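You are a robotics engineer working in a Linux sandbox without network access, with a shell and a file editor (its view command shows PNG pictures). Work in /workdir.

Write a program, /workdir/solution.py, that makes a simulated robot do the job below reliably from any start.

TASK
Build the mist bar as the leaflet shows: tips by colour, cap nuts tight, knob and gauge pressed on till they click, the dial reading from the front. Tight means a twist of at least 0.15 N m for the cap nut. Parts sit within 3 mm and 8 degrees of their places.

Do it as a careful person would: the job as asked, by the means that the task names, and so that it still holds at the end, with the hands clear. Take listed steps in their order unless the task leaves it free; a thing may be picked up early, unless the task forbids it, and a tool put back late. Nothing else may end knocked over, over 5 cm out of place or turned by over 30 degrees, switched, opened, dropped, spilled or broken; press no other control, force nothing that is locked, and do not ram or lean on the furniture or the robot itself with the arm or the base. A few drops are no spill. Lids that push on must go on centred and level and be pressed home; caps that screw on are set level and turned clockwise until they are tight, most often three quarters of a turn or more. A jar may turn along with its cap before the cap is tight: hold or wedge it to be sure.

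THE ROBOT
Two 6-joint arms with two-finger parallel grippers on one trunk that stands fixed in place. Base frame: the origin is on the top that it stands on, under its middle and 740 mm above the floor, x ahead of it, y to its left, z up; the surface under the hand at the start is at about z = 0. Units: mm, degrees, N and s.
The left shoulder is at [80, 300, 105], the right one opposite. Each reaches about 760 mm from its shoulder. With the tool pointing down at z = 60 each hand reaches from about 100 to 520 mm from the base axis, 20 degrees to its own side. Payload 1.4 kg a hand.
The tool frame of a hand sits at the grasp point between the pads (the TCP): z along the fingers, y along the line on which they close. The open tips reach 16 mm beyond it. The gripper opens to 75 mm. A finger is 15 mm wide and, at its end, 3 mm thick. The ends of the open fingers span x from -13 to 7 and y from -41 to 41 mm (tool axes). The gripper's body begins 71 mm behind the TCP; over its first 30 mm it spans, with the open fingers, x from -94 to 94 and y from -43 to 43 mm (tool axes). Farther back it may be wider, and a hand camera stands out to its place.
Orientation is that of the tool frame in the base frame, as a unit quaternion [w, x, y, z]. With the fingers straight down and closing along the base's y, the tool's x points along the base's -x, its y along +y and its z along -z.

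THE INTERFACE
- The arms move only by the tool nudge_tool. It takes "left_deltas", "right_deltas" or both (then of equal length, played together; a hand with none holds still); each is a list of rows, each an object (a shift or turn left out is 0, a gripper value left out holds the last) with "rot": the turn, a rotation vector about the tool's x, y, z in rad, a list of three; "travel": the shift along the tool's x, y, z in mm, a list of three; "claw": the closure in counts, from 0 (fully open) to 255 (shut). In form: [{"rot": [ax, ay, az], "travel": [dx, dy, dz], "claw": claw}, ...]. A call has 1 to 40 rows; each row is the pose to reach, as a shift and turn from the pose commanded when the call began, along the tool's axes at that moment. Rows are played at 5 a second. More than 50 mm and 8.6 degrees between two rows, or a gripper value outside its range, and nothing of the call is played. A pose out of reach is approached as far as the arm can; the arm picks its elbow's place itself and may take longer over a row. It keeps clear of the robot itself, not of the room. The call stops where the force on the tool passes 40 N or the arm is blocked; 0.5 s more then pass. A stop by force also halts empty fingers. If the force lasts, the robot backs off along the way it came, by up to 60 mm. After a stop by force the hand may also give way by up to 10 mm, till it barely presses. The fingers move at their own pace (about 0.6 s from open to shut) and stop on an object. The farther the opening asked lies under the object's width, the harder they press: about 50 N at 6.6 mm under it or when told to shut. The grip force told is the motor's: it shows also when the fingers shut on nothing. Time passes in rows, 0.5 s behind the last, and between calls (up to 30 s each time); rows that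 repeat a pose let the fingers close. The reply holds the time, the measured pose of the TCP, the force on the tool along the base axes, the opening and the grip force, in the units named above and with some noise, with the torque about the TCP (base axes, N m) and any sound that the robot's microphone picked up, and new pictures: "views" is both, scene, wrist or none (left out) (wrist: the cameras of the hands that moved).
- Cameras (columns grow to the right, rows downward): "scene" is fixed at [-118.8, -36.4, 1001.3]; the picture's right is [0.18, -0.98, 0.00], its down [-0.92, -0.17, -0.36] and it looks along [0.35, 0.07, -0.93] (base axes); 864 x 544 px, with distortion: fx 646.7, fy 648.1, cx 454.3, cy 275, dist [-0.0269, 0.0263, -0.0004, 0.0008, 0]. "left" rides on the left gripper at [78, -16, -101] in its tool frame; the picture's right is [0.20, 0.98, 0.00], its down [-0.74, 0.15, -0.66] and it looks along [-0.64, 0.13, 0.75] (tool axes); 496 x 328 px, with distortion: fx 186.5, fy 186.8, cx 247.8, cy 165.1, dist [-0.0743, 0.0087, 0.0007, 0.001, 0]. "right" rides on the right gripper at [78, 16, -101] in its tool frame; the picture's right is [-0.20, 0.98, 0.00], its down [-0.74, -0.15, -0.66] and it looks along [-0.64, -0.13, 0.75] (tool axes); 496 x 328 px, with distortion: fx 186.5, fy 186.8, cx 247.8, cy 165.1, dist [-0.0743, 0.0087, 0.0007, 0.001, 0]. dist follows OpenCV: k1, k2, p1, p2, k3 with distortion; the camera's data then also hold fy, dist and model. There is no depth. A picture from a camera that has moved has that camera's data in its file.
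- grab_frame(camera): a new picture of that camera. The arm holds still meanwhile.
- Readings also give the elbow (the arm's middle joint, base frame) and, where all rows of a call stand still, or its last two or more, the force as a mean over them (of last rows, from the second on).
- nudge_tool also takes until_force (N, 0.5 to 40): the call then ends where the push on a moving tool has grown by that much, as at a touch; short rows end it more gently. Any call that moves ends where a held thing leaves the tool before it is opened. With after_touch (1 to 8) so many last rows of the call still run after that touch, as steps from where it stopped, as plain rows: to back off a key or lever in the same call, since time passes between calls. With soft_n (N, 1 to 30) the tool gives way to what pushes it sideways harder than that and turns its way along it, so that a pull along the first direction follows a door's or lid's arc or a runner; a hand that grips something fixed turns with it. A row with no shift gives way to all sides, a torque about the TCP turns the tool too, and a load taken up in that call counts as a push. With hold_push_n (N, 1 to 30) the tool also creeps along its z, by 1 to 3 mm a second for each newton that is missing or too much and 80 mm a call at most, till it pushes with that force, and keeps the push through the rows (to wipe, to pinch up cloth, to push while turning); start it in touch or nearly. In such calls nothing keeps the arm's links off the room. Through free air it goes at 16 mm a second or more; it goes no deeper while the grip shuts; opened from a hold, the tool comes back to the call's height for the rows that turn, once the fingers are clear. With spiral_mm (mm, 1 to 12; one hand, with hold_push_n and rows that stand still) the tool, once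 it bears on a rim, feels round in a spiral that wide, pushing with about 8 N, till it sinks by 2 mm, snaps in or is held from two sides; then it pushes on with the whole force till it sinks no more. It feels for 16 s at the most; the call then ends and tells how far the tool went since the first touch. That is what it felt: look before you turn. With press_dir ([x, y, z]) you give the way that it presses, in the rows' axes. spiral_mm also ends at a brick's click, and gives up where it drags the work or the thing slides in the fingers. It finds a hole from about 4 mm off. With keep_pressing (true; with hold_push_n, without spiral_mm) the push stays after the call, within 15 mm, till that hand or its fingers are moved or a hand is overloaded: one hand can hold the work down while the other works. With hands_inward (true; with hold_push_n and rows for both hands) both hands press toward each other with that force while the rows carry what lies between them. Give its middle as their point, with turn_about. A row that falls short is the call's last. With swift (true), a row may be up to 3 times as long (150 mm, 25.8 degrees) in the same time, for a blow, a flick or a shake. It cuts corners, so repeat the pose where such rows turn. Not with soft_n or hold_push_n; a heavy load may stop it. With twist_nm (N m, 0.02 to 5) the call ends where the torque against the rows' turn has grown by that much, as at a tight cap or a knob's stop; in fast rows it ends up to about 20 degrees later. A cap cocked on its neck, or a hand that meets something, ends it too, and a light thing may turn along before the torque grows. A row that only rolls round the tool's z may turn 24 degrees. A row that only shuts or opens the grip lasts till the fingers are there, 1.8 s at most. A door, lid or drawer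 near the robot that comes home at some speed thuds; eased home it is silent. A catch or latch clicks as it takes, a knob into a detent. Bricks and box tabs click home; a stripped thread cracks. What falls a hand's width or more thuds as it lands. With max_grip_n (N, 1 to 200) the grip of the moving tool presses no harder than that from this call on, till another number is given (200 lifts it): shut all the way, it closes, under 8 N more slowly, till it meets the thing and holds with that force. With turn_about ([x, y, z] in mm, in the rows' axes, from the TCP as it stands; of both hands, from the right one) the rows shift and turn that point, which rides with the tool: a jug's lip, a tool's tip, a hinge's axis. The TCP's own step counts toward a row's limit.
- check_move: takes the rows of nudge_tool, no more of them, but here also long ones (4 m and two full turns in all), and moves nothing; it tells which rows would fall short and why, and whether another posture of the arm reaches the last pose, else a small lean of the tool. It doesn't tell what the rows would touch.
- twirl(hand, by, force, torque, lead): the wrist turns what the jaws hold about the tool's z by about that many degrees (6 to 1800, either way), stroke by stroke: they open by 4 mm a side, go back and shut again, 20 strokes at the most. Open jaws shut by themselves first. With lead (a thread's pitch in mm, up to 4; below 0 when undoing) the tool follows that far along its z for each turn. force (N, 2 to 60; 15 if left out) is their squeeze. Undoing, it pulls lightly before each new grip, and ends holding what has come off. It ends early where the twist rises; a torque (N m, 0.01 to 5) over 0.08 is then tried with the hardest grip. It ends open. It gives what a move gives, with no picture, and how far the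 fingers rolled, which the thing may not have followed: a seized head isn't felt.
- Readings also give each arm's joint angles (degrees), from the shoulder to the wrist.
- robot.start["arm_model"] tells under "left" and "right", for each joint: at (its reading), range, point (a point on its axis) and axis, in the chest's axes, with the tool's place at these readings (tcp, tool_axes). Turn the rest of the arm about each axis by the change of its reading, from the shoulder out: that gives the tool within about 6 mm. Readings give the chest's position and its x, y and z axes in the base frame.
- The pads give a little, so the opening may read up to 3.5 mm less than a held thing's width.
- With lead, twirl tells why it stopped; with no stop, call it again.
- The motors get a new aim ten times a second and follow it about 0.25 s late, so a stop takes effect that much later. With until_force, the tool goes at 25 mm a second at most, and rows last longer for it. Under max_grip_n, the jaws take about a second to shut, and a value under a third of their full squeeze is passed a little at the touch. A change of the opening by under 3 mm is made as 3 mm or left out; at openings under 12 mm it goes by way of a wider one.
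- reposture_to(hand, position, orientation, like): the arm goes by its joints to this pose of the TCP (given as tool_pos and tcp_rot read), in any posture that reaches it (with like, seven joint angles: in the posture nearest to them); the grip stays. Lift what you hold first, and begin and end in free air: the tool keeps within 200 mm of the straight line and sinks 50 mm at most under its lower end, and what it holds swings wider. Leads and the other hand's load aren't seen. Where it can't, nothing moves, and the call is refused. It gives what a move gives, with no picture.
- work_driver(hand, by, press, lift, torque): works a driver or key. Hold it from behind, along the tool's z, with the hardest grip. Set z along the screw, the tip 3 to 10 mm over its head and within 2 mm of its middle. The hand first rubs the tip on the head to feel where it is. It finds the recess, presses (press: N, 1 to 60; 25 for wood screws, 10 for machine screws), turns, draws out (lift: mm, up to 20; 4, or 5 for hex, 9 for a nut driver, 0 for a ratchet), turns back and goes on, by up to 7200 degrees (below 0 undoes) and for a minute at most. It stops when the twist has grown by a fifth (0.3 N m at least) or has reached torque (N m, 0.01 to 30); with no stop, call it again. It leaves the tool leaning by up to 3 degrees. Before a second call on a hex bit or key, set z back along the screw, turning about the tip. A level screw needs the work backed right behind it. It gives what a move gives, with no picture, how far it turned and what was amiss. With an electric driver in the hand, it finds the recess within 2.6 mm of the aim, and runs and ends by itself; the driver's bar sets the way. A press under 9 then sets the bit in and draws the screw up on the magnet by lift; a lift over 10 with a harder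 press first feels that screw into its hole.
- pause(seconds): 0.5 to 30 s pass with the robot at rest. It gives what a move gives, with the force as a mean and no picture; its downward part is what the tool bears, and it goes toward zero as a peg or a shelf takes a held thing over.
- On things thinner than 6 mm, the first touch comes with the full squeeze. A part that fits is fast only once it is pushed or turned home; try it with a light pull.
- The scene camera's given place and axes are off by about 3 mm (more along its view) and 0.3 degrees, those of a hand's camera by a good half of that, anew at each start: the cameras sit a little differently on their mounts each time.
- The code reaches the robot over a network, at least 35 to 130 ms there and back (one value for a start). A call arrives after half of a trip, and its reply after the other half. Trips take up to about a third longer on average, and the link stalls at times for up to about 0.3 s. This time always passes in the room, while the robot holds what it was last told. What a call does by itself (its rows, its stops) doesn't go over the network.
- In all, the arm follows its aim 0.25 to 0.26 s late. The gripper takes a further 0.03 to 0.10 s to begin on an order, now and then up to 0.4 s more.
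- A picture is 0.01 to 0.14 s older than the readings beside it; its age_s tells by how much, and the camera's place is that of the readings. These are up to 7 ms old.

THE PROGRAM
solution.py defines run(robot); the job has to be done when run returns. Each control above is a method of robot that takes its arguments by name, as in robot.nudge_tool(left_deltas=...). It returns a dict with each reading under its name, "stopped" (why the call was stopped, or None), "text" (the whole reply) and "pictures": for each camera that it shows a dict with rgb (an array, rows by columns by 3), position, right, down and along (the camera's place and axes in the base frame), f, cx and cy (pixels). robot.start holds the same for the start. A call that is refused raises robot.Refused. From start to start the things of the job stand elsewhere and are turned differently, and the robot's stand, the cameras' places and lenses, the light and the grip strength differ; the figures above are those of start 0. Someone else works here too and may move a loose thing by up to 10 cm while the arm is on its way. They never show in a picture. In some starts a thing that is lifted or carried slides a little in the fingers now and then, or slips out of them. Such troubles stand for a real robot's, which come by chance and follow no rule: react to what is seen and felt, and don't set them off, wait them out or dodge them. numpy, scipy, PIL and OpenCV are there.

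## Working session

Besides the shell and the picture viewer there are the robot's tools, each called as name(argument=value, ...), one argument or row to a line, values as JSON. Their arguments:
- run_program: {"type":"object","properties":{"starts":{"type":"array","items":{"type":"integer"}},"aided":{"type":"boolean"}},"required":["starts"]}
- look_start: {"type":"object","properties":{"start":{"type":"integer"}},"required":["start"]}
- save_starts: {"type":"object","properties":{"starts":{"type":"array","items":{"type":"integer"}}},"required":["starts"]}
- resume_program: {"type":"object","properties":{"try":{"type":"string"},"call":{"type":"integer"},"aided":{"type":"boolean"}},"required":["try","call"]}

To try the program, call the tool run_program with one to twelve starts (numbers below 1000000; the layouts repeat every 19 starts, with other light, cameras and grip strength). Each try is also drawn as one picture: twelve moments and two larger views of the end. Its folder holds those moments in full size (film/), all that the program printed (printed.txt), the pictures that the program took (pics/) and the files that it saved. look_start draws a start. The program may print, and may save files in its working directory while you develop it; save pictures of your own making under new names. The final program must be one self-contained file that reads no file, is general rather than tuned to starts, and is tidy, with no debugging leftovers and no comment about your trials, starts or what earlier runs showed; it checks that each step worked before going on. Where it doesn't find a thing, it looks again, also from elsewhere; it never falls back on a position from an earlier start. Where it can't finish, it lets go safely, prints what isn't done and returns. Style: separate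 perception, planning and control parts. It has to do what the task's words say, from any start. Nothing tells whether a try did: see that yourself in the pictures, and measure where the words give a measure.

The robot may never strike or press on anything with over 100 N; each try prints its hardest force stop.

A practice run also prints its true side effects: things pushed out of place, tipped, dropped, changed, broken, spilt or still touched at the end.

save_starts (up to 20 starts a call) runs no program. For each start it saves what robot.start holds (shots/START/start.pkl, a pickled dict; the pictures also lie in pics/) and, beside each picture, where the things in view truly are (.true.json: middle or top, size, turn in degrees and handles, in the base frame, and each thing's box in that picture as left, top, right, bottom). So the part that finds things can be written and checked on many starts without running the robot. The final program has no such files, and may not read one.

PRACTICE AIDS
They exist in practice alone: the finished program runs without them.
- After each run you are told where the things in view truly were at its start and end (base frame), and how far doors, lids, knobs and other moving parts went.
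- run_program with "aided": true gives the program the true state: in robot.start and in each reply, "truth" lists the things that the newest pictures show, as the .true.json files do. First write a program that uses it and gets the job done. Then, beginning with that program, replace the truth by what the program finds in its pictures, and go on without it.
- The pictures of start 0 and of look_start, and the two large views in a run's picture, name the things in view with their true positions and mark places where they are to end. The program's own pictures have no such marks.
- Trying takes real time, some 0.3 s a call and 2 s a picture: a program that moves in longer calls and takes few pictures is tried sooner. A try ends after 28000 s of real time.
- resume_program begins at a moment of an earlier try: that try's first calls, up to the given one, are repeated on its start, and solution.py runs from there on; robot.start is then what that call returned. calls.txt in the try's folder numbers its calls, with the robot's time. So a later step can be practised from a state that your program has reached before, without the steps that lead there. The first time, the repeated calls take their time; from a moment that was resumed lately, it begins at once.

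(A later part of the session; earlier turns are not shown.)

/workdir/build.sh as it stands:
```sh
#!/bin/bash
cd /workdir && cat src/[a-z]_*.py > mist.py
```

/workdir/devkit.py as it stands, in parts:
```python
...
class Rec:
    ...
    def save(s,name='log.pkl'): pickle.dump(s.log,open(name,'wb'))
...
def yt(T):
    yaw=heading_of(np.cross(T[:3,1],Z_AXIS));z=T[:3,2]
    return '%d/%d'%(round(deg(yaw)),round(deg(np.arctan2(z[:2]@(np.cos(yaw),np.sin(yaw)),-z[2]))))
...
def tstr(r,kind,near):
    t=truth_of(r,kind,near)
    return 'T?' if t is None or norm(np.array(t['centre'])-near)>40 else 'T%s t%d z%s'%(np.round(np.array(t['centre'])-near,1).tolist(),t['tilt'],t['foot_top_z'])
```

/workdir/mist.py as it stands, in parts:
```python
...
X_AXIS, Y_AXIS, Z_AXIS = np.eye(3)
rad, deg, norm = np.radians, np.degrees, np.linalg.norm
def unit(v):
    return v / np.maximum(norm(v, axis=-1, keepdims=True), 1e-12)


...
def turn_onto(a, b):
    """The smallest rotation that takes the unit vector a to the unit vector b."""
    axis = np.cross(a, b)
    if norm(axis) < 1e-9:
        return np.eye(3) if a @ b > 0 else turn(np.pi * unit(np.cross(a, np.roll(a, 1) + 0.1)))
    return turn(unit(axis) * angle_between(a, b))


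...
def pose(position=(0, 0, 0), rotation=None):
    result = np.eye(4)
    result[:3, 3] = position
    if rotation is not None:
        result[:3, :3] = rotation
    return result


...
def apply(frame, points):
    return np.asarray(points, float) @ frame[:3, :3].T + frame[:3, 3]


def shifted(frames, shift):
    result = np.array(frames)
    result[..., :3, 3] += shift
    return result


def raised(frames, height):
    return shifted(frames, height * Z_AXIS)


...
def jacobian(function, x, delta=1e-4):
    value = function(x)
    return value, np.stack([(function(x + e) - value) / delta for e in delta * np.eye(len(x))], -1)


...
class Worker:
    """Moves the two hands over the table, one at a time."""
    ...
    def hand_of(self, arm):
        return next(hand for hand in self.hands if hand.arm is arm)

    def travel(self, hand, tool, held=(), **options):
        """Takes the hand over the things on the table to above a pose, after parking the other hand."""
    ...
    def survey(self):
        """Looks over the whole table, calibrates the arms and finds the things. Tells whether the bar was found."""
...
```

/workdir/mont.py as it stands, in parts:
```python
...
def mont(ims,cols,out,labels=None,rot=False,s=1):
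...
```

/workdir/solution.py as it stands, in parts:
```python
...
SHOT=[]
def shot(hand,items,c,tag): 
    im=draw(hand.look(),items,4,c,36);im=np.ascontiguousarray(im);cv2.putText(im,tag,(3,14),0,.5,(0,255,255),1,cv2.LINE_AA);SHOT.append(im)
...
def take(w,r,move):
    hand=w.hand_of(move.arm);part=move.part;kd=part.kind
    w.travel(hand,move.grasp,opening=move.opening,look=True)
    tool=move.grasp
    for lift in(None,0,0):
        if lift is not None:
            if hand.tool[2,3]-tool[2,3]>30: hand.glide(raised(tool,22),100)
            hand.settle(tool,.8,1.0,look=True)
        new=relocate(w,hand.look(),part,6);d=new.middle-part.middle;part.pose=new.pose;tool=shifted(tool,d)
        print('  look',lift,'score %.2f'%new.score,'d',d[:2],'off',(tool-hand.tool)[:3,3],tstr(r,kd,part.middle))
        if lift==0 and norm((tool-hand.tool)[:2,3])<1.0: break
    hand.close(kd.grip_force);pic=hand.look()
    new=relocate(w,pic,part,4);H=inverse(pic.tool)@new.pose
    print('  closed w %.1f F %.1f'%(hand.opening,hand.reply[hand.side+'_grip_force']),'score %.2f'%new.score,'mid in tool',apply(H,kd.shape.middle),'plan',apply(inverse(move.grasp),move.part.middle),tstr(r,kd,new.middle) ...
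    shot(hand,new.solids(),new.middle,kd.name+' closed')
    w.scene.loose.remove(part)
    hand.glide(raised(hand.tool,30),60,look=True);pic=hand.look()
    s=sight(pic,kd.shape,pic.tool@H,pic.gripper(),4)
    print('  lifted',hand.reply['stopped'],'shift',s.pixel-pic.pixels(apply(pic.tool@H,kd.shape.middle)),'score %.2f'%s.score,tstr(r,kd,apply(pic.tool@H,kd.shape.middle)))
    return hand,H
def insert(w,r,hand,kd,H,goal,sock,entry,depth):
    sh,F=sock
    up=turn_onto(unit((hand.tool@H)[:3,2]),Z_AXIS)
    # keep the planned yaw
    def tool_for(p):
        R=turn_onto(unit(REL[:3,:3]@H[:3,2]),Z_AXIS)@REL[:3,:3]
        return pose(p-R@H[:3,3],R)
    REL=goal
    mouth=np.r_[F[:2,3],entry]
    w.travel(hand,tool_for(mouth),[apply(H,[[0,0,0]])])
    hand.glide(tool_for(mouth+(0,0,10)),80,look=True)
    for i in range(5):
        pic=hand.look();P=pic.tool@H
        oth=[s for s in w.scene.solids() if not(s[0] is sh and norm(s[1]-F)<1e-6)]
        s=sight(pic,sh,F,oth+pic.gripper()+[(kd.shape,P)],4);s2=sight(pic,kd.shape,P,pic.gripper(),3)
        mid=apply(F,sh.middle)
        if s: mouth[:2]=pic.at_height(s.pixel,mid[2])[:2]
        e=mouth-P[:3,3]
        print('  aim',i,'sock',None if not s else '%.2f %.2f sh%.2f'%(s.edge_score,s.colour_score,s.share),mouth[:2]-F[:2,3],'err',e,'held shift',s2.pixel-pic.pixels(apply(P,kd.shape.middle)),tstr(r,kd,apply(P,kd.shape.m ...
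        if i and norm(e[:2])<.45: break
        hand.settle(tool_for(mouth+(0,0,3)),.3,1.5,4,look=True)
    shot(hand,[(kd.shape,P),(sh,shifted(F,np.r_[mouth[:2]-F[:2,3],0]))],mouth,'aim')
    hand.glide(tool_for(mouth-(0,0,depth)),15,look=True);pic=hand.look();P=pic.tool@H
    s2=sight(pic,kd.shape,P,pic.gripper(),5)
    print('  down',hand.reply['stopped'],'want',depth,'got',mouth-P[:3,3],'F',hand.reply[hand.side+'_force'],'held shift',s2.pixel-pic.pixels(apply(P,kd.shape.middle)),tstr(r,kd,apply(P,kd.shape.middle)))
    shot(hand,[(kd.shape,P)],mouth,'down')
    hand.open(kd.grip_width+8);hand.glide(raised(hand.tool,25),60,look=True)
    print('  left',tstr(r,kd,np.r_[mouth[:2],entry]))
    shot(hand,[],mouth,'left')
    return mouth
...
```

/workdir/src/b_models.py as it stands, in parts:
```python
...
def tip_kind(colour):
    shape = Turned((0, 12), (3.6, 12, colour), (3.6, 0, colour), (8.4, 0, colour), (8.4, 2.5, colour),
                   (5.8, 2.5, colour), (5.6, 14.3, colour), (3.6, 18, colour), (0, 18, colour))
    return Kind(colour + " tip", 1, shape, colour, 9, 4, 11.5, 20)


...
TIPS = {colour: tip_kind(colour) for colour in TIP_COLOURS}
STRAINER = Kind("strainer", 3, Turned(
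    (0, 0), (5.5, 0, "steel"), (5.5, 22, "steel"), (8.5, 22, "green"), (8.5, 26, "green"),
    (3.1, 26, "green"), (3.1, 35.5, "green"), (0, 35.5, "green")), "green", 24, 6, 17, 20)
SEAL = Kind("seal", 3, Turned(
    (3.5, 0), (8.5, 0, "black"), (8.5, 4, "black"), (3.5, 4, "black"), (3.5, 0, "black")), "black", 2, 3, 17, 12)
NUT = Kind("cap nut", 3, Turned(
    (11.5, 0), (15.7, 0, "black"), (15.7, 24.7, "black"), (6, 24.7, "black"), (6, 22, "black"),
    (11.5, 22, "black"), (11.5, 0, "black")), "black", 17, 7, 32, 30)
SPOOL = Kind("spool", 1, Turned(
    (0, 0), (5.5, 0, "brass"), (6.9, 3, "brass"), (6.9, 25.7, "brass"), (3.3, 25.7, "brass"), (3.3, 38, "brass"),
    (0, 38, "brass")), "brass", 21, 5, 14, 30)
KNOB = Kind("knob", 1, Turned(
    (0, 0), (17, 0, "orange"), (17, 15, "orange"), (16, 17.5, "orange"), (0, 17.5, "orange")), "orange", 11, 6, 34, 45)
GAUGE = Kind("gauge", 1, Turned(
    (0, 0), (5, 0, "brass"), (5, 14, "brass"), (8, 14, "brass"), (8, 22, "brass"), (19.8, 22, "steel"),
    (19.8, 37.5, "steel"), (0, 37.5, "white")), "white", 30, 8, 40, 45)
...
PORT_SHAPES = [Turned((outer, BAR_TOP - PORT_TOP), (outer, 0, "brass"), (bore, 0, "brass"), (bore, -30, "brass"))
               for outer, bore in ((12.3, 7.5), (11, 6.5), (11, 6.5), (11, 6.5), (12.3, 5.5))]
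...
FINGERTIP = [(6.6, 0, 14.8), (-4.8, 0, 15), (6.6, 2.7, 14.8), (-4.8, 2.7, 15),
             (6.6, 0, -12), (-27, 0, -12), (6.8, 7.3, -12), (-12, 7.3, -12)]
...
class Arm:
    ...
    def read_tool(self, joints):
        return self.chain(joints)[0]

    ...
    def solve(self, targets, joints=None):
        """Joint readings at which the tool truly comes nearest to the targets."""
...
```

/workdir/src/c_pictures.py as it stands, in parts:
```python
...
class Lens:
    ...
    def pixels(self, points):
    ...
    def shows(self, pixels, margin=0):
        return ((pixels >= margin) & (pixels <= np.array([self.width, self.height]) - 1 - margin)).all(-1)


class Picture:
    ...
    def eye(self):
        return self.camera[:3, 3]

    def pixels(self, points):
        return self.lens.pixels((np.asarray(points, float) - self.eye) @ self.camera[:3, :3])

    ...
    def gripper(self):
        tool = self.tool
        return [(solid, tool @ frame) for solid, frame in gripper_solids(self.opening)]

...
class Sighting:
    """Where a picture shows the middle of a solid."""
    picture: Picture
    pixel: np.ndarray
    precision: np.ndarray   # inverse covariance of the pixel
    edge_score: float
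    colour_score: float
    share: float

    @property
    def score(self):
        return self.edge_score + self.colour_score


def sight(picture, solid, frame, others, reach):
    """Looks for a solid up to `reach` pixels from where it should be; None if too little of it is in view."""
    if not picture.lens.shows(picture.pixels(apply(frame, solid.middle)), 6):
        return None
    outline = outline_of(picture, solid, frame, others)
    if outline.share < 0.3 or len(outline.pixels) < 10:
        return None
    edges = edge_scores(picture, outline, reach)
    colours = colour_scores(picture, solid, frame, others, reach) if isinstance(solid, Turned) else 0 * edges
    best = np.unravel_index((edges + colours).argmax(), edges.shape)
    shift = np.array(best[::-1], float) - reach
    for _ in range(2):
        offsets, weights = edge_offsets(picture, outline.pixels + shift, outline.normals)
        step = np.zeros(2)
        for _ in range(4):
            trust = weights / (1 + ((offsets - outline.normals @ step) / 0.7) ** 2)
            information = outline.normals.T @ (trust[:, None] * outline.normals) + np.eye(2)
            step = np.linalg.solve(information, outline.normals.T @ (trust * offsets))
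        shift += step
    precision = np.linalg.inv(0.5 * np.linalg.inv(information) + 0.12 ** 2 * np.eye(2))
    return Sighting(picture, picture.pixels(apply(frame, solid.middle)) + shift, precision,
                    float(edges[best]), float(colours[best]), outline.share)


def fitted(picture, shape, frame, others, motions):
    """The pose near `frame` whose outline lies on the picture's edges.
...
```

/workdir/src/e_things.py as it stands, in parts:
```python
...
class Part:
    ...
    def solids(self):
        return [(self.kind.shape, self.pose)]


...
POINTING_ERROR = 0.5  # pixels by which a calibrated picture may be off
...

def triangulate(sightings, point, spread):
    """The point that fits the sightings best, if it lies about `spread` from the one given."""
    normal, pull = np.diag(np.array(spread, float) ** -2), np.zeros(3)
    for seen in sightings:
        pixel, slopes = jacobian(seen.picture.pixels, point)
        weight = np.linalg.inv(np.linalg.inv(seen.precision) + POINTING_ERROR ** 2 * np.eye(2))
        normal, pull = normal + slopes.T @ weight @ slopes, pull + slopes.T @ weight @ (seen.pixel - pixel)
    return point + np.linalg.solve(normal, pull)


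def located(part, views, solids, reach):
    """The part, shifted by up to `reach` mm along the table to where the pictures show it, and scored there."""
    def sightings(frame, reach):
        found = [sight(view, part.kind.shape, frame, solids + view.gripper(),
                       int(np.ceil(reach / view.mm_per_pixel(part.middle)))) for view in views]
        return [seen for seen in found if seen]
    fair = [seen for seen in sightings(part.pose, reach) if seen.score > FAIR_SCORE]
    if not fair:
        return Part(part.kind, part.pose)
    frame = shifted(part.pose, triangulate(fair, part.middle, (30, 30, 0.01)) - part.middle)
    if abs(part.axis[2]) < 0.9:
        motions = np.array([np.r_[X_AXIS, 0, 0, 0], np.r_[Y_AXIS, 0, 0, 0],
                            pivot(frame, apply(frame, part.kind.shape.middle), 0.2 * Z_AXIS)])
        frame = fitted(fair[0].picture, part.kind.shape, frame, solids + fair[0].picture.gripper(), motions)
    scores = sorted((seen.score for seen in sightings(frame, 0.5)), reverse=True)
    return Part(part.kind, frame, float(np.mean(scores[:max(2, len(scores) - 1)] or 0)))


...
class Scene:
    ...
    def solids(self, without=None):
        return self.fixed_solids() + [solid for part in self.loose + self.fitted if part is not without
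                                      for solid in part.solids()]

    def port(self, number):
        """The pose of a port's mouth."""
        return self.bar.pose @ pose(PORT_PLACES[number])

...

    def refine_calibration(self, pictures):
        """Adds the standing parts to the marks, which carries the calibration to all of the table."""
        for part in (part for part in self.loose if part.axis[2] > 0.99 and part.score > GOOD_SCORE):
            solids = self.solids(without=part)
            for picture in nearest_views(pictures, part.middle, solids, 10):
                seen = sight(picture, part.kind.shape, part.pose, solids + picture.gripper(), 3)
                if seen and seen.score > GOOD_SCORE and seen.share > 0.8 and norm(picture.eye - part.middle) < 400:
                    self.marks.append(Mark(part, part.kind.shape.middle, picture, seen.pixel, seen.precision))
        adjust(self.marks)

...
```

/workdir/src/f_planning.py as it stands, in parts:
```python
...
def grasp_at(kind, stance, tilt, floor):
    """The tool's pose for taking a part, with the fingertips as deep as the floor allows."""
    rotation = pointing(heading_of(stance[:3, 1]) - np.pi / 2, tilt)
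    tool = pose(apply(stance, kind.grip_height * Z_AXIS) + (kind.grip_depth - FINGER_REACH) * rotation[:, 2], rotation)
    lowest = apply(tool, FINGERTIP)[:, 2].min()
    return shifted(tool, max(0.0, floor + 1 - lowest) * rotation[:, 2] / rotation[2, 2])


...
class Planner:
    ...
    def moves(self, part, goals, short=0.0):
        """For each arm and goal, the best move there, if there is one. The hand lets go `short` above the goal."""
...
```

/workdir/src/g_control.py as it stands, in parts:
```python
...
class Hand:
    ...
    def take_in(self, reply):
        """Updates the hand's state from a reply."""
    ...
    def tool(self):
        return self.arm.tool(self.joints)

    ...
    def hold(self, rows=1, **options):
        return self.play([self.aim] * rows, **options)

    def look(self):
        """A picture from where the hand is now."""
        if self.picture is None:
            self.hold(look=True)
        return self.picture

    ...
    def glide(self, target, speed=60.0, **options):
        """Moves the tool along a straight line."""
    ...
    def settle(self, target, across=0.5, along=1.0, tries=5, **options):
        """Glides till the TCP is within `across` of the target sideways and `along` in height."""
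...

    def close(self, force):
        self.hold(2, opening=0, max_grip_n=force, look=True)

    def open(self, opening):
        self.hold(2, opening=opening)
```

run_program(
  starts=[2],
  aided=true,
)

```text
start 2: the program ran to its end; ended at 512 s after 295 calls; force stops 0; side effects: none; picture: runs/011_start2/film.png
truly, at the start (base frame, mm): green strainer middle [224.0, 445.0, 18.0], turned 172.0 degrees; black seal middle [171.0, 293.0, 14.0], turned -86.0 degrees; red spray tip middle [201.0, -269.0, 13.0], turned -65.0 degrees; green strainer middle [281.0, 72.0, 18.0], turned 92.0 degrees; black seal middle [175.0, 238.0, 14.0], turned -86.0 degrees; green strainer middle [399.0, 184.0, 18.0], turned -116.0 degrees; black seal middle [179.0, 183.0, 14.0], turned -86.0 degrees; brass valve spool middle [262.0, 33.0, 19.0], turned -176.0 degrees; cap nut middle [222.0, 103.0, 13.0], turned 81.0 degrees; cap nut middle [193.0, 44.0, 13.0], turned -98.0 degrees; cap nut middle [183.0, -43.0, 13.0], turned -111.0 degrees; orange valve knob middle [402.0, 328.0, 9.0], turned 136.0 degrees; pressure gauge middle [249.0, -231.0, 23.0], turned -65.0 degrees; leaflet middle [511.0, -76.0, 133.0], turned -99.0 degrees; tip board middle [207.0, -206.0, 7.0], turned -65.0 degrees; strainer board middle [201.0, 240.0, 9.0], turned -86.0 degrees
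truly, at the end (base frame, mm): green strainer middle [404.0, 82.0, 8.0], turned 86.0 degrees; black seal middle [328.0, -20.0, 55.0], turned -77.0 degrees; red spray tip middle [329.0, 98.0, 61.0], turned 11.0 degrees; green strainer middle [327.0, -20.0, 44.0], turned -70.0 degrees; black seal middle [327.0, 40.0, 55.0], turned -80.0 degrees; yellow spray tip middle [327.0, 40.0, 66.0], turned 97.0 degrees; green strainer middle [327.0, 40.0, 44.0], turned -177.0 degrees; black seal middle [326.0, 95.0, 50.0], turned -60.0 degrees; blue spray tip middle [327.0, -20.0, 66.0], turned -96.0 degrees; brass valve spool middle [327.0, 165.0, 41.0], turned -160.0 degrees; cap nut middle [222.0, 103.0, 13.0], turned 81.0 degrees; cap nut middle [193.0, 44.0, 13.0], turned -98.0 degrees; cap nut middle [183.0, -43.0, 13.0], turned -111.0 degrees; orange valve knob middle [402.0, 328.0, 9.0], turned 136.0 degrees; pressure gauge middle [249.0, -231.0, 23.0], turned -65.0 degrees; strainer board middle [201.0, 240.0, 9.0], turned -86.0 degrees
33 [1.25 0.86] err [-0.48 -0.63 -2.47] held shift [-1.08 -2.25] T[-0.1, -0.2, 5.0] t5 z[66.0, 86.0]
  aim 4 sock 0.61 0.62 sh0.33 [2.79 2.11] err [ 0.99  1.9  -3.2 ] held shift [-0.35 -2.49] T[-1.2, -1.0, 4.3] t5 z[66.0, 86.0]
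  down None want 5 got [-1.55  1.35  1.62] F [0.9, -0.1, 3.2] held shift [ 0.03 -2.61] T[-0.7, -0.6, 4.1] t6 z[61.0, 82.0]
  left T[-0.1, -0.9, 6.5] t0 z[57.0, 75.0]
blue tip 3 right 90/0 60/0 call 253
  look None score 1.52 d [ 0.55 -0.26] off [  0.66  -0.75 -78.12] T[0.6, 1.3, 0.0] t0 z[4.0, 22.0]
  look 0 score 1.52 d [0.31 0.8 ] off [0.19 1.17 0.58] T[0.3, 0.5, 0.0] t0 z[4.0, 22.0]
  look 0 score 1.55 d [0.1  0.21] off [-0.31  0.09 -0.21] T[0.2, 0.3, 0.0] t0 z[4.0, 22.0]
  closed w 10.1 F 23.8 score 1.48 mid in tool [ 1.23 -0.2  11.88] plan [-0.75 -0.95 11.5 ] T[-0.5, 0.4, 1.0] t0 z[5.0, 23.0]
  lifted None shift [0.09 0.14] score 1.51 T[0.5, 1.4, 0.4] t0 z[34.0, 52.0]
  aim 0 sock 0.71 0.46 sh0.31 [1.26 3.69] err [ 2.53  4.04 -9.45] held shift [ 0.13 -0.15] T[-0.1, -0.5, 1.1] t0 z[70.0, 89.0]
  aim 1 sock None [1.26 3.69] err [-0.06  0.15 -0.87] held shift [0.06 0.  ] T[0.4, -1.3, 1.6] t1 z[62.0, 80.0]
  down None want 5 got [-0.27 -0.07  3.64] F [6.7, 5.6, 2.9] held shift [-0.16 -0.3 ] T[0.2, -0.5, 1.1] t1 z[57.0, 75.0]
  left T[1.5, -1.5, 6.5] t0 z[57.0, 75.0]
spool 0 left -45/0 -30/0 call 271
  look None score 1.14 d [-1.48 -0.37] off [ -2.59   1.53 -70.74] T[3.7, 0.9, 0.0] t0 z[0.0, 38.0]
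  look 0 score 1.12 d [ 1.99 -0.12] off [ 1.88  0.08 -0.07] T[1.7, 1.0, 0.0] t0 z[0.0, 38.0]
  look 0 score 1.11 d [0.09 0.55] off [ 0.04 -0.23 -0.05] T[1.6, 0.4, 0.0] t0 z[0.0, 38.0]
  closed w 12.9 F 30.9 score 1.13 mid in tool [ 0.36  0.21 11.94] plan [-0.38  0.46 12.5 ] T[2.2, 0.8, 0.0] t0 z[0.0, 38.0]
  lifted None shift [ 0.4  -0.97] score 1.10 T[2.7, 0.8, -0.6] t0 z[28.0, 66.0]
  aim 0 sock 0.66 0.76 sh0.71 [0.43 0.15] err [ 1.02 -0.39 -9.94] held shift [ 1.84 -0.63] T[1.4, -0.2, 1.1] t0 z[57.0, 95.0]
  aim 1 sock 0.66 0.83 sh0.67 [-0.03 -0.28] err [-0.58 -0.31 -2.91] held shift [-0.62 -0.63] T[1.3, 0.4, 1.1] t0 z[50.0, 88.0]
  aim 2 sock 0.70 0.82 sh0.68 [ 0.05 -0.61] err [-0.84 -0.19 -3.44] held shift [-0.44 -0.64] T[0.9, 0.9, 0.6] t0 z[50.0, 88.0]
  aim 3 sock 0.69 0.82 sh0.67 [0.27 0.3 ] err [-0.15  0.26 -3.33] held shift [-0.57 -1.26] T[1.4, 0.4, 0.7] t0 z[50.0, 88.0]
  down None want 12 got [ 0.52  1.13 11.67] F [1.0, 0.0, 0.3] held shift [-0.32 -0.35] T[2.1, 1.2, 0.7] t0 z[35.0, 73.0]
  left T[1.6, 0.1, -5.0] t0 z[22.0, 60.0]
```

```bash
cd /workdir; head -90 runs/011_start2/printed.txt | cut -c1-170
```

```text
surveyed 27 15 76.3
strainer 1 left 45/0 -30/0 call 27
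  look None score 1.41 d [-0.4   0.18] off [ -2.32   0.19 -67.24] T[2.3, 0.1, 0.2] t0 z[0.0, 36.0]
  look 0 score 1.27 d [1.41 0.85] off [1.31 1.26 0.52] T[0.9, -0.7, 0.2] t0 z[0.0, 36.0]
  look 0 score 1.29 d [-0.03 -0.5 ] off [-0.33 -0.76 -0.26] T[0.9, -0.2, 0.2] t0 z[0.0, 36.0]
  closed w 16.1 F 16.0 score 1.09 mid in tool [ 0.96  0.66 16.08] plan [-1.08 -0.32 15.75] T[1.4, 0.1, 0.2] t2 z[0.0, 37.0]
  lifted None shift [-0.58 -0.01] score 1.10 T[1.9, 0.0, 0.4] t2 z[30.0, 67.0]
  aim 0 sock 0.68 0.76 sh0.70 [ 0.34 -0.07] err [ 0.88 -1.17 -7.44] held shift [-1.02  0.22] T[0.1, 0.4, 1.8] t1 z[55.0, 92.0]
  aim 1 sock 0.66 0.79 sh0.69 [-0.64  0.92] err [-2.13  0.51 -2.52] held shift [-0.7  0.3] T[0.2, -0.9, 2.7] t1 z[51.0, 87.0]
  aim 2 sock 0.70 0.77 sh0.64 [-0.65 -0.91] err [-0.37 -2.23 -1.77] held shift [-0.97  0.13] T[1.0, 1.2, 2.5] t1 z[50.0, 86.0]
  aim 3 sock 0.73 0.75 sh0.68 [-0.39  0.27] err [-0.43  0.2  -3.13] held shift [-0.86  0.19] T[-0.4, 0.4, 2.1] t1 z[51.0, 87.0]
  aim 4 sock 0.73 0.75 sh0.66 [-1.48 -0.28] err [-0.21 -0.49 -2.8 ] held shift [-0.85  0.14] T[0.9, 0.3, 2.5] t1 z[51.0, 87.0]
  down None want 13 got [-0.14 -0.43  1.11] F [4.1, -3.1, 9.4] held shift [-0.89  0.27] T[0.1, 0.2, 3.4] t1 z[48.0, 84.0]
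  left T?
strainer 2 left 15/0 -45/0 call 60
  look None score 1.32 d [-0.26 -0.37] off [ -0.31  -0.07 -68.78] T[3.9, 0.1, 0.3] t0 z[0.0, 36.0]
  look 0 score 1.26 d [ 0.76 -0.46] off [ 0.32 -0.15  0.38] T[3.1, 0.6, 0.3] t0 z[0.0, 36.0]
  closed w 16.3 F 16.1 score 1.16 mid in tool [-0.87 -0.61 13.07] plan [-0.27 -0.93 15.75] T[2.8, 1.2, 0.3] t2 z[0.0, 37.0]
  lifted None shift [-0.23 -0.22] score 1.11 T[3.1, 2.2, -0.3] t2 z[27.0, 64.0]
  aim 0 sock 0.65 0.80 sh0.72 [-0.58 -1.69] err [-0.68 -0.86 -8.54] held shift [-0.07  0.16] T[3.4, 1.2, -1.3] t1 z[53.0, 89.0]
  aim 1 sock 0.67 0.80 sh0.67 [-1.07 -0.73] err [-0.51  0.76 -2.67] held shift [0.15 0.27] T[3.0, 1.0, -0.4] t1 z[48.0, 84.0]
  aim 2 sock 0.66 0.80 sh0.56 [-1.69 -0.87] err [ 0.56 -0.92 -1.44] held shift [0.13 0.46] T[3.7, 0.5, -0.2] t1 z[46.0, 83.0]
  aim 3 sock 0.69 0.78 sh0.66 [-1.13 -0.83] err [-0.03  0.11 -2.52] held shift [0.09 0.39] T[3.7, 0.3, -1.3] t1 z[47.0, 83.0]
  down None want 13 got [-0.99 -1.19 13.75] F [2.8, -4.0, 5.5] held shift [ 0.34 -4.66] T[1.7, 0.1, -0.0] t1 z[31.0, 68.0]
  left T[2.6, 1.3, -2.0] t0 z[26.0, 62.0]
strainer 3 left -165/0 30/0 call 81
  look None score 1.44 d [ 0.6  -1.18] off [  0.37  -2.06 -69.07] T[1.6, 1.9, 0.3] t0 z[0.0, 36.0]
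  look 0 score 1.29 d [ 0.73 -0.06] off [ 0.89 -0.04  0.59] T[0.9, 2.0, 0.3] t0 z[0.0, 36.0]
  closed w 16.1 F 16.5 score 0.93 mid in tool [ 1.85 -0.02 15.97] plan [ 0.96  1.55 15.75] T[0.9, 1.6, 0.3] t1 z[0.0, 36.0]
  lifted None shift [-0.14  1.05] score 1.12 T[-0.2, 1.5, 0.7] t1 z[30.0, 67.0]
  aim 0 sock 0.71 0.84 sh0.72 [-0.19 -1.25] err [ 0.08 -2.01 -8.96] held shift [0.2  1.66] T[1.5, 1.7, 1.3] t1 z[56.0, 92.0]
  aim 1 sock 0.75 0.80 sh0.66 [-0.67 -1.1 ] err [-0.08 -0.74 -2.24] held shift [0.11 1.56] T[1.9, 1.8, 1.0] t1 z[49.0, 86.0]
  aim 2 sock 0.74 0.76 sh0.64 [-1.   -2.07] err [-0.42 -0.71 -1.77] held shift [0.05 1.61] T[1.9, 2.8, 0.5] t1 z[48.0, 85.0]
  aim 3 sock 0.74 0.79 sh0.65 [ 0.09 -0.47] err [ 1.04  2.21 -4.03] held shift [0.39 1.72] T[1.3, 1.1, 1.2] t1 z[51.0, 87.0]
  aim 4 sock 0.77 0.79 sh0.64 [-1.34 -1.8 ] err [-0.04 -1.32 -2.12] held shift [0.27 1.62] T[2.6, 2.9, 1.1] t1 z[48.0, 85.0]
  down None want 13 got [ 0.73  0.66 14.01] F [6.5, -5.4, 2.3] held shift [ 0.9 -1.1] T[3.4, 2.9, 1.3] t1 z[32.0, 69.0]
  left T[2.7, 2.2, -2.0] t0 z[26.0, 62.0]
seal 1 left -15/0 15/0 call 113
  look None score 1.82 d [ 0.07 -0.25] off [ -1.6    1.05 -75.92] T[2.2, 1.0, -0.0] t0 z[12.0, 16.0]
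  look 0 score 1.44 d [ 0.51 -0.22] off [0.5  0.11 0.95] T[1.7, 1.2, -0.0] t0 z[12.0, 16.0]
  closed w 15.4 F 11.8 score 1.57 mid in tool [-1.53  0.1  10.42] plan [-0.68 -0.31 12.5 ] T[0.8, 1.7, 1.0] t1 z[13.0, 17.0]
  lifted None shift [0.04 0.22] score 1.75 T[0.5, 1.3, 0.8] t2 z[42.0, 46.0]
  aim 0 sock 0.50 0.00 sh0.66 [ 2.14 -1.13] err [  1.47  -1.78 -11.02] held shift [0.27 0.69] T[0.5, 0.1, 3.5] t1 z[74.0, 78.0]
  aim 1 sock 0.68 0.00 sh0.45 [ 0.88 -3.  ] err [-0.89 -1.39 -3.11] held shift [-0.05 -0.06] T[1.4, 2.3, 2.4] t2 z[65.0, 70.0]
  aim 2 sock 0.65 0.00 sh0.48 [ 0.95 -2.74] err [ 0.1   0.09 -2.88] held shift [0.2  0.02] T[1.3, 1.5, 2.6] t1 z[65.0, 70.0]
  down None want 6 got [1.32 0.4  5.73] F [0.9, 0.5, 0.6] held shift [0.2  0.47] T[1.5, 1.9, 3.2] t1 z[57.0, 61.0]
  left T[1.2, -1.5, -9.5] t0 z[48.0, 52.0]
seal 2 left 15/0 30/0 call 131
  look None score 1.87 d [-0.27  0.14] off [ -1.07  -0.07 -76.26] T[2.6, 0.8, -0.0] t0 z[12.0, 16.0]
  look 0 score 1.40 d [0.93 0.16] off [ 0.56 -0.4   0.61] T[1.6, 0.7, -0.0] t0 z[12.0, 16.0]
  closed w 15.9 F 13.4 score 1.58 mid in tool [-1.16  0.22 12.47] plan [-0.72  0.12 12.5 ] T[1.2, 0.2, 1.0] t0 z[13.0, 17.0]
  lifted None shift [0.3  0.38] score 1.71 T[1.4, 0.5, 0.9] t0 z[42.0, 46.0]
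  aim 0 sock 0.56 0.77 sh0.59 [ 1.23 -1.45] err [  1.43  -1.68 -10.  ] held shift [0.23 0.08] T[0.8, 1.0, 3.5] t0 z[73.0, 77.0]
  aim 1 sock 0.56 0.74 sh0.50 [ 2.45 -0.32] err [ 0.68  0.79 -3.44] held shift [0.09 0.15] T[0.9, 0.4, 4.1] t0 z[67.0, 71.0]
  aim 2 sock 0.55 0.77 sh0.52 [ 1.9  -1.16] err [-0.74 -0.81 -2.93] held shift [0.11 0.05] T[0.0, 0.6, 3.6] t0 z[66.0, 70.0]
  aim 3 sock 0.53 0.80 sh0.50 [2.6  0.07] err [ 0.78  1.39 -2.78] held shift [0.12 0.12] T[0.8, 1.6, 2.7] t0 z[65.0, 69.0]
  aim 4 sock 0.53 0.77 sh0.51 [0.49 0.7 ] err [-2.02  0.65 -2.66] held shift [0.27 0.2 ] T[0.1, 0.2, 2.8] t0 z[65.0, 69.0]
  down None want 6 got [-0.21 -0.66  1.43] F [3.7, -2.0, 5.2] held shift [0.44 0.06] T[0.9, 0.9, 3.9] t1 z[62.0, 66.0]
  left T[1.2, 2.6, 0.5] t49 z[51.0, 70.0]
seal 3 left 45/-10 45/-10 call 158
  look None score 1.88 d [-1.05 -1.33] off [ -0.44  -0.99 -78.35] T[3.5, 2.0, 0.0] t0 z[12.0, 16.0]
  look 0 score 1.34 d [0.71 0.75] off [0.88 0.5  0.02] T[2.8, 1.3, 0.0] t0 z[12.0, 16.0]
  look 0 score 1.37 d [0.59 0.65] off [-0.05  0.22 -0.11] T[2.2, 0.6, 0.0] t0 z[12.0, 16.0]
  closed w 16.1 F 14.1 score 1.55 mid in tool [-0.37  0.56 12.64] plan [-0.23 -0.13 12.46] T[2.4, 0.0, 1.0] t3 z[13.0, 18.0]
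  lifted None shift [-0.58 -0.13] score 1.74 T[1.9, 0.7, 1.1] t3 z[42.0, 48.0]
  aim 0 sock 0.79 0.59 sh0.47 [ 0.29 -0.62] err [ 1.38 -1.08 -5.59] held shift [-0.55 -0.09] T[1.8, 1.8, 3.9] t2 z[68.0, 73.0]
  aim 1 sock 0.64 0.54 sh0.42 [ 0.59 -0.43] err [-0.45  1.08 -3.41] held shift [-0.79 -0.08] T[1.7, 0.7, 3.1] t3 z[66.0, 71.0]
  aim 2 sock 0.68 0.46 sh0.39 [-0.3   2.19] err [-0.09  1.73 -0.55] held shift [-0.36 -0.13] T[0.9, 0.8, 4.0] t3 z[63.0, 68.0]
  aim 3 sock 0.70 0.59 sh0.52 [ 1.42 -0.59] err [ 1.77 -2.97 -4.04] held shift [-0.46  0.01] T[1.1, 0.9, 4.5] t3 z[67.0, 72.0]
  aim 4 sock 0.68 0.55 sh0.42 [-0.78  0.93] err [-1.06  0.28 -1.16] held shift [-0.34  0.03] T[1.4, 1.6, 3.3] t3 z[64.0, 69.0]
  down None want 6 got [0.68 0.11 1.69] F [3.1, -1.3, 4.5] held shift [-0.49 -0.11] T[1.2, 1.4, 4.2] t3 z[61.0, 67.0]
  left T[1.5, 1.3, 0.5] t42 z[53.0, 67.0]
red tip 1 right -60/20 15/20 call 193
  look None score 1.59 d [0.27 1.32] off [ -0.72   0.92 -79.98] T[0.9, -1.0, 0.0] t0 z[4.0, 22.0]
  look 0 score 1.36 d [0.24 0.19] off [ 0.35  0.94 -0.62] T[0.7, -1.2, 0.0] t0 z[4.0, 22.0]
  look 0 score 1.39 d [ 0.01 -0.36] off [0.28 0.38 0.99] T[0.7, -0.8, 0.0] t0 z[4.0, 22.0]
  closed w 10.1 F 25.4 score 1.26 mid in tool [ 1.11  0.33 11.28] plan [ 0.7   1.03 11.25] T[1.1, -3.0, 0.0] t2 z[4.0, 23.0]
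  lifted None shift [-0.54  0.67] score 1.25 T[0.8, -3.6, 0.1] t3 z[34.0, 53.0]
  aim 0 sock 0.55 0.00 sh0.39 [ 0.6  -1.61] err [ 1.44 -0.98 -5.98] held shift [-0.62  0.07] T[3.9, 0.3, 0.5] t2 z[66.0, 84.0]
  aim 1 sock 0.57 0.00 sh0.35 [ 1.13 -2.88] err [ 0.76  0.02 -2.8 ] held shift [-1.08  0.18] T[3.8, 0.6, 0.7] t3 z[63.0, 82.0]
  aim 2 sock 0.56 0.00 sh0.41 [ 0.66 -1.8 ] err [-0.32 -0.3  -4.97] held shift [-0.33 -0.06] T[4.2, 0.2, 0.5] t3 z[65.0, 84.0]
  down None want 5 got [0.52 0.42 5.62] F [0.0, -1.6, -1.3] held shift [-0.36 -0.04] T[4.0, -0.1, 1.1] t3 z[54.0, 73.0]
  left T[4.5, 0.5, 1.5] t0 z[52.0, 70.0]
yellow tip 2 left -120/10 30/10 call 215
  look None score 1.53 d [-2.84 -0.77] off [ -1.53  -0.73 -79.57] T[4.1, 2.0, -0.0] t0 z[4.0, 22.0]
  look 0 score 1.24 d [ 0.35 -0.86] off [ 0.57 -0.39  0.94] T[3.8, 2.9, -0.0] t0 z[4.0, 22.0]
  closed w 15.2 F 15.7 score 1.17 mid in tool [-0.36  1.31 11.97] plan [-2.62 -1.33 11.96] T[3.9, 3.6, 1.0] t4 z[4.0, 23.0]
  lifted None shift [-0.2   0.43] score 1.22 T[4.2, 3.5, 2.3] t4 z[35.0, 55.0]
  aim 0 sock 0.48 0.45 sh0.43 [ 3.65 -0.24] err [ 4.28 -0.18 -9.96] held shift [-0.28 -2.45] T[-1.7, -0.7, 3.5] t5 z[72.0, 92.0]
  aim 1 sock 0.57 0.53 sh0.34 [2.49 1.16] err [-1.21  0.7  -2.52] held shift [-0.22 -2.41] T[-1.0, -1.2, 5.0] t5 z[66.0, 86.0]
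```

View /workdir/runs/011_start2/shots.png

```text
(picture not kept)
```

```bash
cd /workdir
python - <<'E'
p='/workdir/src/b_models.py';s=open(p).read()
s=s.replace('''(8.5, 26, "green"),
    (3.1, 26, "green"), (3.1, 35.5, "green"), (0, 35.5, "green")), "green", 24, 6, 17, 20)''','''(8.5, 26.4, "green"),
    (3.1, 26.4, "green"), (3.1, 35.5, "green"), (0, 35.5, "green")), "green", 24.5, 6, 17, 25)''')
s=s.replace("colour, 9, 4, 11.5, 20)","colour, 10, 3, 11.5, 25)")
s=s.replace('''(3.5, 0), (8.5, 0, "black"), (8.5, 4, "black"), (3.5, 4, "black"), (3.5, 0, "black")), "black", 2, 3, 17, 12)''','''(3.9, 0), (8.5, 0, "black"), (8.5, 4, "black"), (3.9, 4, "black"), (3.9, 0, "black")), "black", 2, 3, 17, 15)''')
open(p,'w').write(s)
p='/workdir/src/f_planning.py';s=open(p).read()
s=s.replace('''    lowest = apply(tool, FINGERTIP)[:, 2].min()
    return shifted(tool, max(0.0, floor + 1 - lowest) * rotation[:, 2] / rotation[2, 2])''','''    lowest = max(floor + 1, apply(stance, kind.grip_height * Z_AXIS)[2] - kind.grip_depth)
    return shifted(tool, (lowest - apply(tool, FINGERTIP)[:, 2].min()) * rotation[:, 2] / rotation[2, 2])''')
open(p,'w').write(s)
p='/workdir/src/e_things.py';s=open(p).read()
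s=s.replace('''def triangulate(sightings, point, spread):
    """The point that fits the sightings best, if it lies about `spread` from the one given."""
    normal, pull = np.diag(np.array(spread, float) ** -2), np.zeros(3)
    for seen in sightings:
        pixel, slopes = jacobian(seen.picture.pixels, point)
        weight = np.linalg.inv(np.linalg.inv(seen.precision) + POINTING_ERROR ** 2 * np.eye(2))
        normal, pull = normal + slopes.T @ weight @ slopes, pull + slopes.T @ weight @ (seen.pixel - pixel)
    return point + np.linalg.solve(normal, pull)
''','''def best_shift(sightings, spread, error=POINTING_ERROR):
    """The shift of the things sighted that fits the sightings best, if it is about as large as `spread`."""
    shift = np.zeros(3)
    for tolerance in (np.inf, 9, 9):
        normal, pull = np.diag(np.array(spread, float) ** -2), np.zeros(3)
        for seen in sightings:
            pixel, slopes = jacobian(seen.picture.pixels, seen.point + shift)
            weight, miss = np.linalg.inv(np.linalg.inv(seen.precision) + error ** 2 * np.eye(2)), seen.pixel - pixel
            weight /= 1 + miss @ weight @ miss / tolerance
            normal, pull = normal + slopes.T @ weight @ slopes, pull + slopes.T @ weight @ (miss + slopes @ shift)
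        shift = np.linalg.solve(normal, pull)
    return shift
''').replace("triangulate(fair, part.middle, (30, 30, 0.01)) - part.middle","best_shift(fair, (30, 30, 0.01))")
s=s.replace('''    def refine_calibration(''','''    def bar_shift(self, picture, held=()):
        """How far the ports lie from their known places, as this one picture has it."""
        sightings = []
        for number, shape in enumerate(PORT_SHAPES):
            others = [solid for solid in self.solids() if solid[0] is not shape] + picture.gripper() + list(held)
            seen = sight(picture, shape, self.port(number), others, 4)
            if seen and seen.edge_score > 0.3 and seen.colour_score > 0.3:
                sightings.append(seen)
        self.debug = len(sightings)
        return best_shift(sightings, (2, 2, 2), 0.2)

    def refine_calibration(''')
open(p,'w').write(s)
p='/workdir/src/c_pictures.py';s=open(p).read()
s=s.replace('''    picture: Picture
    pixel: np.ndarray
    precision''','''    picture: Picture
    point: np.ndarray       # where that middle was expected
    pixel: np.ndarray
    precision''').replace('''    if not picture.lens.shows(picture.pixels(apply(frame, solid.middle)), 6):
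''','''    middle = apply(frame, solid.middle)
    if not picture.lens.shows(picture.pixels(middle), 6):
''').replace('''Sighting(picture, picture.pixels(apply(frame, solid.middle)) + shift, precision,''','''Sighting(picture, middle, picture.pixels(middle) + shift, precision,''')
open(p,'w').write(s)
p='/workdir/src/g_control.py';s=open(p).read()
s=s.replace('''    def close(self''','''    def downward(self):
        """The way in which the aim must go for the tool to go straight down, in the axes of a call's rows."""
        lower = self.arm.solve(raised(self.tool, -5), self.joints)
        way = (self.arm.read_tool(lower) - self.arm.read_tool(self.joints))[:3, 3]
        return unit(way @ self.arm.read_tool(self.aim)[:3, :3]).tolist()

    def close(self''')
open(p,'w').write(s)
p='/workdir/solution.py';s=open(p).read()
a=s.index('def insert')
s=s[:a]+'''def note(hand): return ' | '.join(l for l in hand.reply['text'].split('\\n') if not l.startswith(('left','right','time_s','chest')) and 'pics/' not in l)[:330]
def insert(w,r,hand,kd,H,REL,n,entry,push,high=0):
    def tool_for(p):
        R=turn_onto(unit(REL[:3,:3]@H[:3,2]),Z_AXIS)@REL[:3,:3]
        return pose(p-R@H[:3,3],R)
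    mouth0=np.r_[w.scene.port(n)[:2,3],entry];mouth=mouth0
    w.travel(hand,tool_for(mouth),[apply(H,[[0,0,0]])])
    hand.glide(tool_for(mouth+(0,0,9+high)),80,look=True)
    for i in range(3):
        pic=hand.look();P=pic.tool@H
        sh=w.scene.bar_shift(pic,[(kd.shape,P)]);mouth=mouth0+sh
        e=mouth-P[:3,3]
        print('  aim',i,w.scene.debug,sh,'err',e,tstr(r,kd,apply(P,kd.shape.middle)-sh))
        if i==2 or i and norm(e[:2])<1: break
        hand.settle(tool_for(mouth+(0,0,3)),.5,1.5,2,look=True)
    shot(hand,[(kd.shape,P)],mouth,'aim');t0=hand.reply['time_s']
    hand.hold(2,hold_push_n=push,spiral_mm=4,press_dir=hand.downward(),look=True);pic=hand.look();P=pic.tool@H
    sh=w.scene.bar_shift(pic,[(kd.shape,P)]);mouth=mouth0+sh
    print('  down %.1fs'%(hand.reply['time_s']-t0),'got',mouth-P[:3,3],'F',hand.reply[hand.side+'_force'],tstr(r,kd,apply(P,kd.shape.middle)-sh),note(hand))
    shot(hand,[(kd.shape,P)],mouth,'down')
    if kd is NUT:
        print('  call',len(r.log));t0=hand.reply['time_s']
        hand.take_in(r.twirl(hand=hand.side,by=720,force=15,torque=.25,lead=1.5));hand.aim=hand.joints
        print('  twirl %.1f'%(hand.reply['time_s']-t0),tstr(r,kd,mouth),note(hand))
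    else: hand.open(kd.grip_width+8)
    hand.glide(raised(hand.tool,25),60,look=True)
    print('  left',tstr(r,kd,mouth0))
    shot(hand,[],mouth,'left')
    return mouth0
def run(robot):
    r=Rec(robot)
    try:
        w=Worker(r);w.survey();sc=w.scene;print('surveyed',len(r.log),len(sc.loose),r.log[-1][2]['time_s'])
        pickle.dump({h.side:h.arm.errors for h in w.hands},open('errors.pkl','wb'))
        for kd,n,seat,entry,depth,push in [(STRAINER,n,26,48,13,5) for n in(1,2,3)]+[(SEAL,n,53,62,6,4) for n in(1,2,3)]+[(TIPS[c],n,57,62,5,5) for n,c in zip((1,2,3),sc.patch_colours)]+[(NUT,n,42,48,5,6) for n in(1,2,3)]+[(SPOOL,0,22,48,12,5),(KNOB,0,51,60,9,25),(GAUGE,4,34,48,14,25)]:
            goal=raised(sc.port(n),seat-46)
            ms=[m for p in sc.loose if p.kind is kd for m in w.planner.moves(p,[goal],entry-depth-seat)]
            if not ms: print('no move',kd.name);continue
            m=min(ms,key=lambda m:m.cost);print(kd.name,n,w.hand_of(m.arm).side,yt(m.grasp),yt(m.release),'call',len(r.log))
            hand,H=take(w,r,m)
            mouth=insert(w,r,hand,kd,H,m.release,n,entry,push,22*(kd is NUT))
            sc.fitted.append(Part(kd,pose((*mouth[:2],seat))))
    finally:
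        r.save();mont(SHOT,12,'shots.png',s=.6)
'''
s=s.replace("        print('  look',lift","        if 0: print('  look',lift").replace("    print('  lifted'","    if 0: print('  lifted'")
open(p,'w').write(s)
E
./build.sh
```

```text
(no output)
```

run_program(
  starts=[2],
  aided=true,
)

```text
start 2: the program ran to its end; ended at 993 s after 388 calls; force stops 1, the hardest at 49 N; side effects: none; picture: runs/012_start2/film.png
truly, at the start (base frame, mm): green strainer middle [224.0, 445.0, 18.0], turned 172.0 degrees; black seal middle [171.0, 293.0, 14.0], turned -86.0 degrees; red spray tip middle [201.0, -269.0, 13.0], turned -65.0 degrees; green strainer middle [281.0, 72.0, 18.0], turned 92.0 degrees; black seal middle [175.0, 238.0, 14.0], turned -86.0 degrees; green strainer middle [399.0, 184.0, 18.0], turned -116.0 degrees; black seal middle [179.0, 183.0, 14.0], turned -86.0 degrees; brass valve spool middle [262.0, 33.0, 19.0], turned -176.0 degrees; cap nut middle [222.0, 103.0, 13.0], turned 81.0 degrees; cap nut middle [193.0, 44.0, 13.0], turned -98.0 degrees; cap nut middle [183.0, -43.0, 13.0], turned -111.0 degrees; orange valve knob middle [402.0, 328.0, 9.0], turned 136.0 degrees; pressure gauge middle [249.0, -231.0, 23.0], turned -65.0 degrees; leaflet middle [511.0, -76.0, 133.0], turned -99.0 degrees; tip board middle [207.0, -206.0, 7.0], turned -65.0 degrees; strainer board middle [201.0, 240.0, 9.0], turned -86.0 degrees
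truly, at the end (base frame, mm): green strainer middle [327.0, 100.0, 44.0], turned 110.0 degrees; black seal middle [313.0, -57.0, 41.0], turned -46.0 degrees; red spray tip middle [276.0, 105.0, 7.0], turned -43.0 degrees; green strainer middle [330.0, -47.0, 42.0], turned -20.0 degrees; black seal middle [327.0, 40.0, 50.0], turned -90.0 degrees; yellow spray tip middle [329.0, 9.0, 43.0], turned -1.0 degrees; green strainer middle [410.0, 170.0, 8.0], turned 179.0 degrees; black seal middle [181.0, 178.0, 14.0], turned -126.0 degrees; brass valve spool middle [293.0, 255.0, 7.0], turned 145.0 degrees; cap nut middle [223.0, 103.0, 13.0], turned 81.0 degrees; cap nut middle [133.0, 79.0, 13.0], turned -103.0 degrees; cap nut middle [183.0, -39.0, 13.0], turned -111.0 degrees; orange valve knob middle [364.0, 156.0, 17.0], turned 94.0 degrees; pressure gauge middle [336.0, -81.0, 67.0], turned -66.0 degrees; leaflet middle [511.0, -76.0, 133.0], turned -99.0 degrees; strainer board middle [201.0, 235.0, 9.0], turned -84.0 degrees
25.94] plan [ 0.95 -0.97 12.65] T[-0.7, 1.5, 0.6] t0 z[0.0, 25.0]
  aim 0 2 [ 1.04 -0.58  4.63] err [-20.86   6.13  -2.19] T?
  aim 1 2 [0.39 1.53 0.04] err [-21.08  10.57  16.51] T?
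  aim 2 2 [-0.18  1.24  0.57] err [-22.7    6.17  21.57] T?
  down 18.5s got [-22.01   7.71  39.73] F [0.0, 0.9, 8.0] T? the right tool went since the first touch: [-0.1, 0.3, -0.1] | stops so far: 1, the hardest at 49 N
  call 310
  twirl 2.2 T? stops so far: 1, the hardest at 49 N | fingers rolled: 0.0 | strokes: 0 | stopped: the jaws are shut, and hold nothing
  left T?
spool 0 left -75/0 -30/0 call 312
  closed w 13.1 F 31.0 score 1.08 mid in tool [ 3.71  0.77 -1.77] plan [-0.25  0.43 12.  ] T[1.1, -0.1, 0.0] t0 z[0.0, 38.0]
  aim 0 2 [ 1.25 -0.08 -0.71] err [-0.96  1.06  0.52] T[2.8, -0.2, 0.5] t1 z[48.0, 86.0]
  aim 1 2 [ 1.01 -0.58 -0.88] err [-1.34  1.06  0.59] T[2.4, -0.4, 0.6] t1 z[48.0, 86.0]
  aim 2 2 [ 1.15 -0.28 -1.59] err [-1.06  0.98  0.28] T[2.7, -0.4, 0.3] t1 z[48.0, 86.0]
  down 17.3s got [-1.38  1.07  0.84] F [-1.3, 1.1, 8.3] T[2.7, -0.5, 0.8] t2 z[48.0, 86.0] the left tool went since the first touch: [-0.2, 0.0, -0.1] | stops so far: 1, the hardest at 49 N
  left T?
knob 0 left 15/0 -30/0 call 338
  closed w 32.9 F 42.2 score 1.49 mid in tool [ 1.66 -0.41  5.71] plan [-0.13 -0.89 11.25] T[3.1, 2.3, 0.3] t0 z[0.0, 18.0]
  aim 0 2 [ 0.3  -1.08 -0.61] err [-0.48  0.72  3.33] T[3.2, -0.6, -0.4] t1 z[55.0, 74.0]
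  aim 1 2 [ 1.09 -0.18 -0.63] err [-3.58  3.33  8.8 ] T[4.1, -0.0, -0.9] t1 z[49.0, 68.0]
  aim 2 2 [ 0.86 -0.   -0.54] err [-4.79  2.56  8.41] T[3.9, -0.8, -1.3] t1 z[50.0, 68.0]
  down 17.7s got [-5.97  3.55 10.8 ] F [-1.5, 1.2, 11.1] T[4.0, -0.1, -0.9] t1 z[48.0, 66.0] the left tool went since the first touch: [-0.3, -0.1, -0.1] | stops so far: 1, the hardest at 49 N
  left T[8.7, -3.4, -3.0] t0 z[48.0, 66.0]
gauge 4 right 30/0 30/0 call 363
  closed w 38.9 F 41.6 score 1.71 mid in tool [10.15  0.51  6.38] plan [ 0.01 -0.69 18.25] T[0.8, -0.3, 0.3] t1 z[4.0, 42.0]
  aim 0 1 [-0.95  1.75 -0.16] err [-9.75 -4.85  0.6 ] T[1.7, 1.3, 0.9] t2 z[47.0, 87.0]
  aim 1 1 [-1.22  2.29 -0.2 ] err [-9.82 -4.92  0.77] T[1.8, 0.3, 1.0] t3 z[47.0, 87.0]
  aim 2 1 [-0.93  2.3  -0.08] err [-9.68 -4.92  0.6 ] T[2.0, 1.2, 0.9] t2 z[47.0, 87.0]
  down 17.0s got [-9.85 -5.36  1.3 ] F [1.6, 0.9, 11.4] T[1.0, 0.9, 1.6] t3 z[47.0, 87.0] the right tool went since the first touch: [-0.4, 0.2, 0.1] | stops so far: 1, the hardest at 49 N
  left T[9.2, 4.6, 19.0] t0 z[48.0, 86.0]
```

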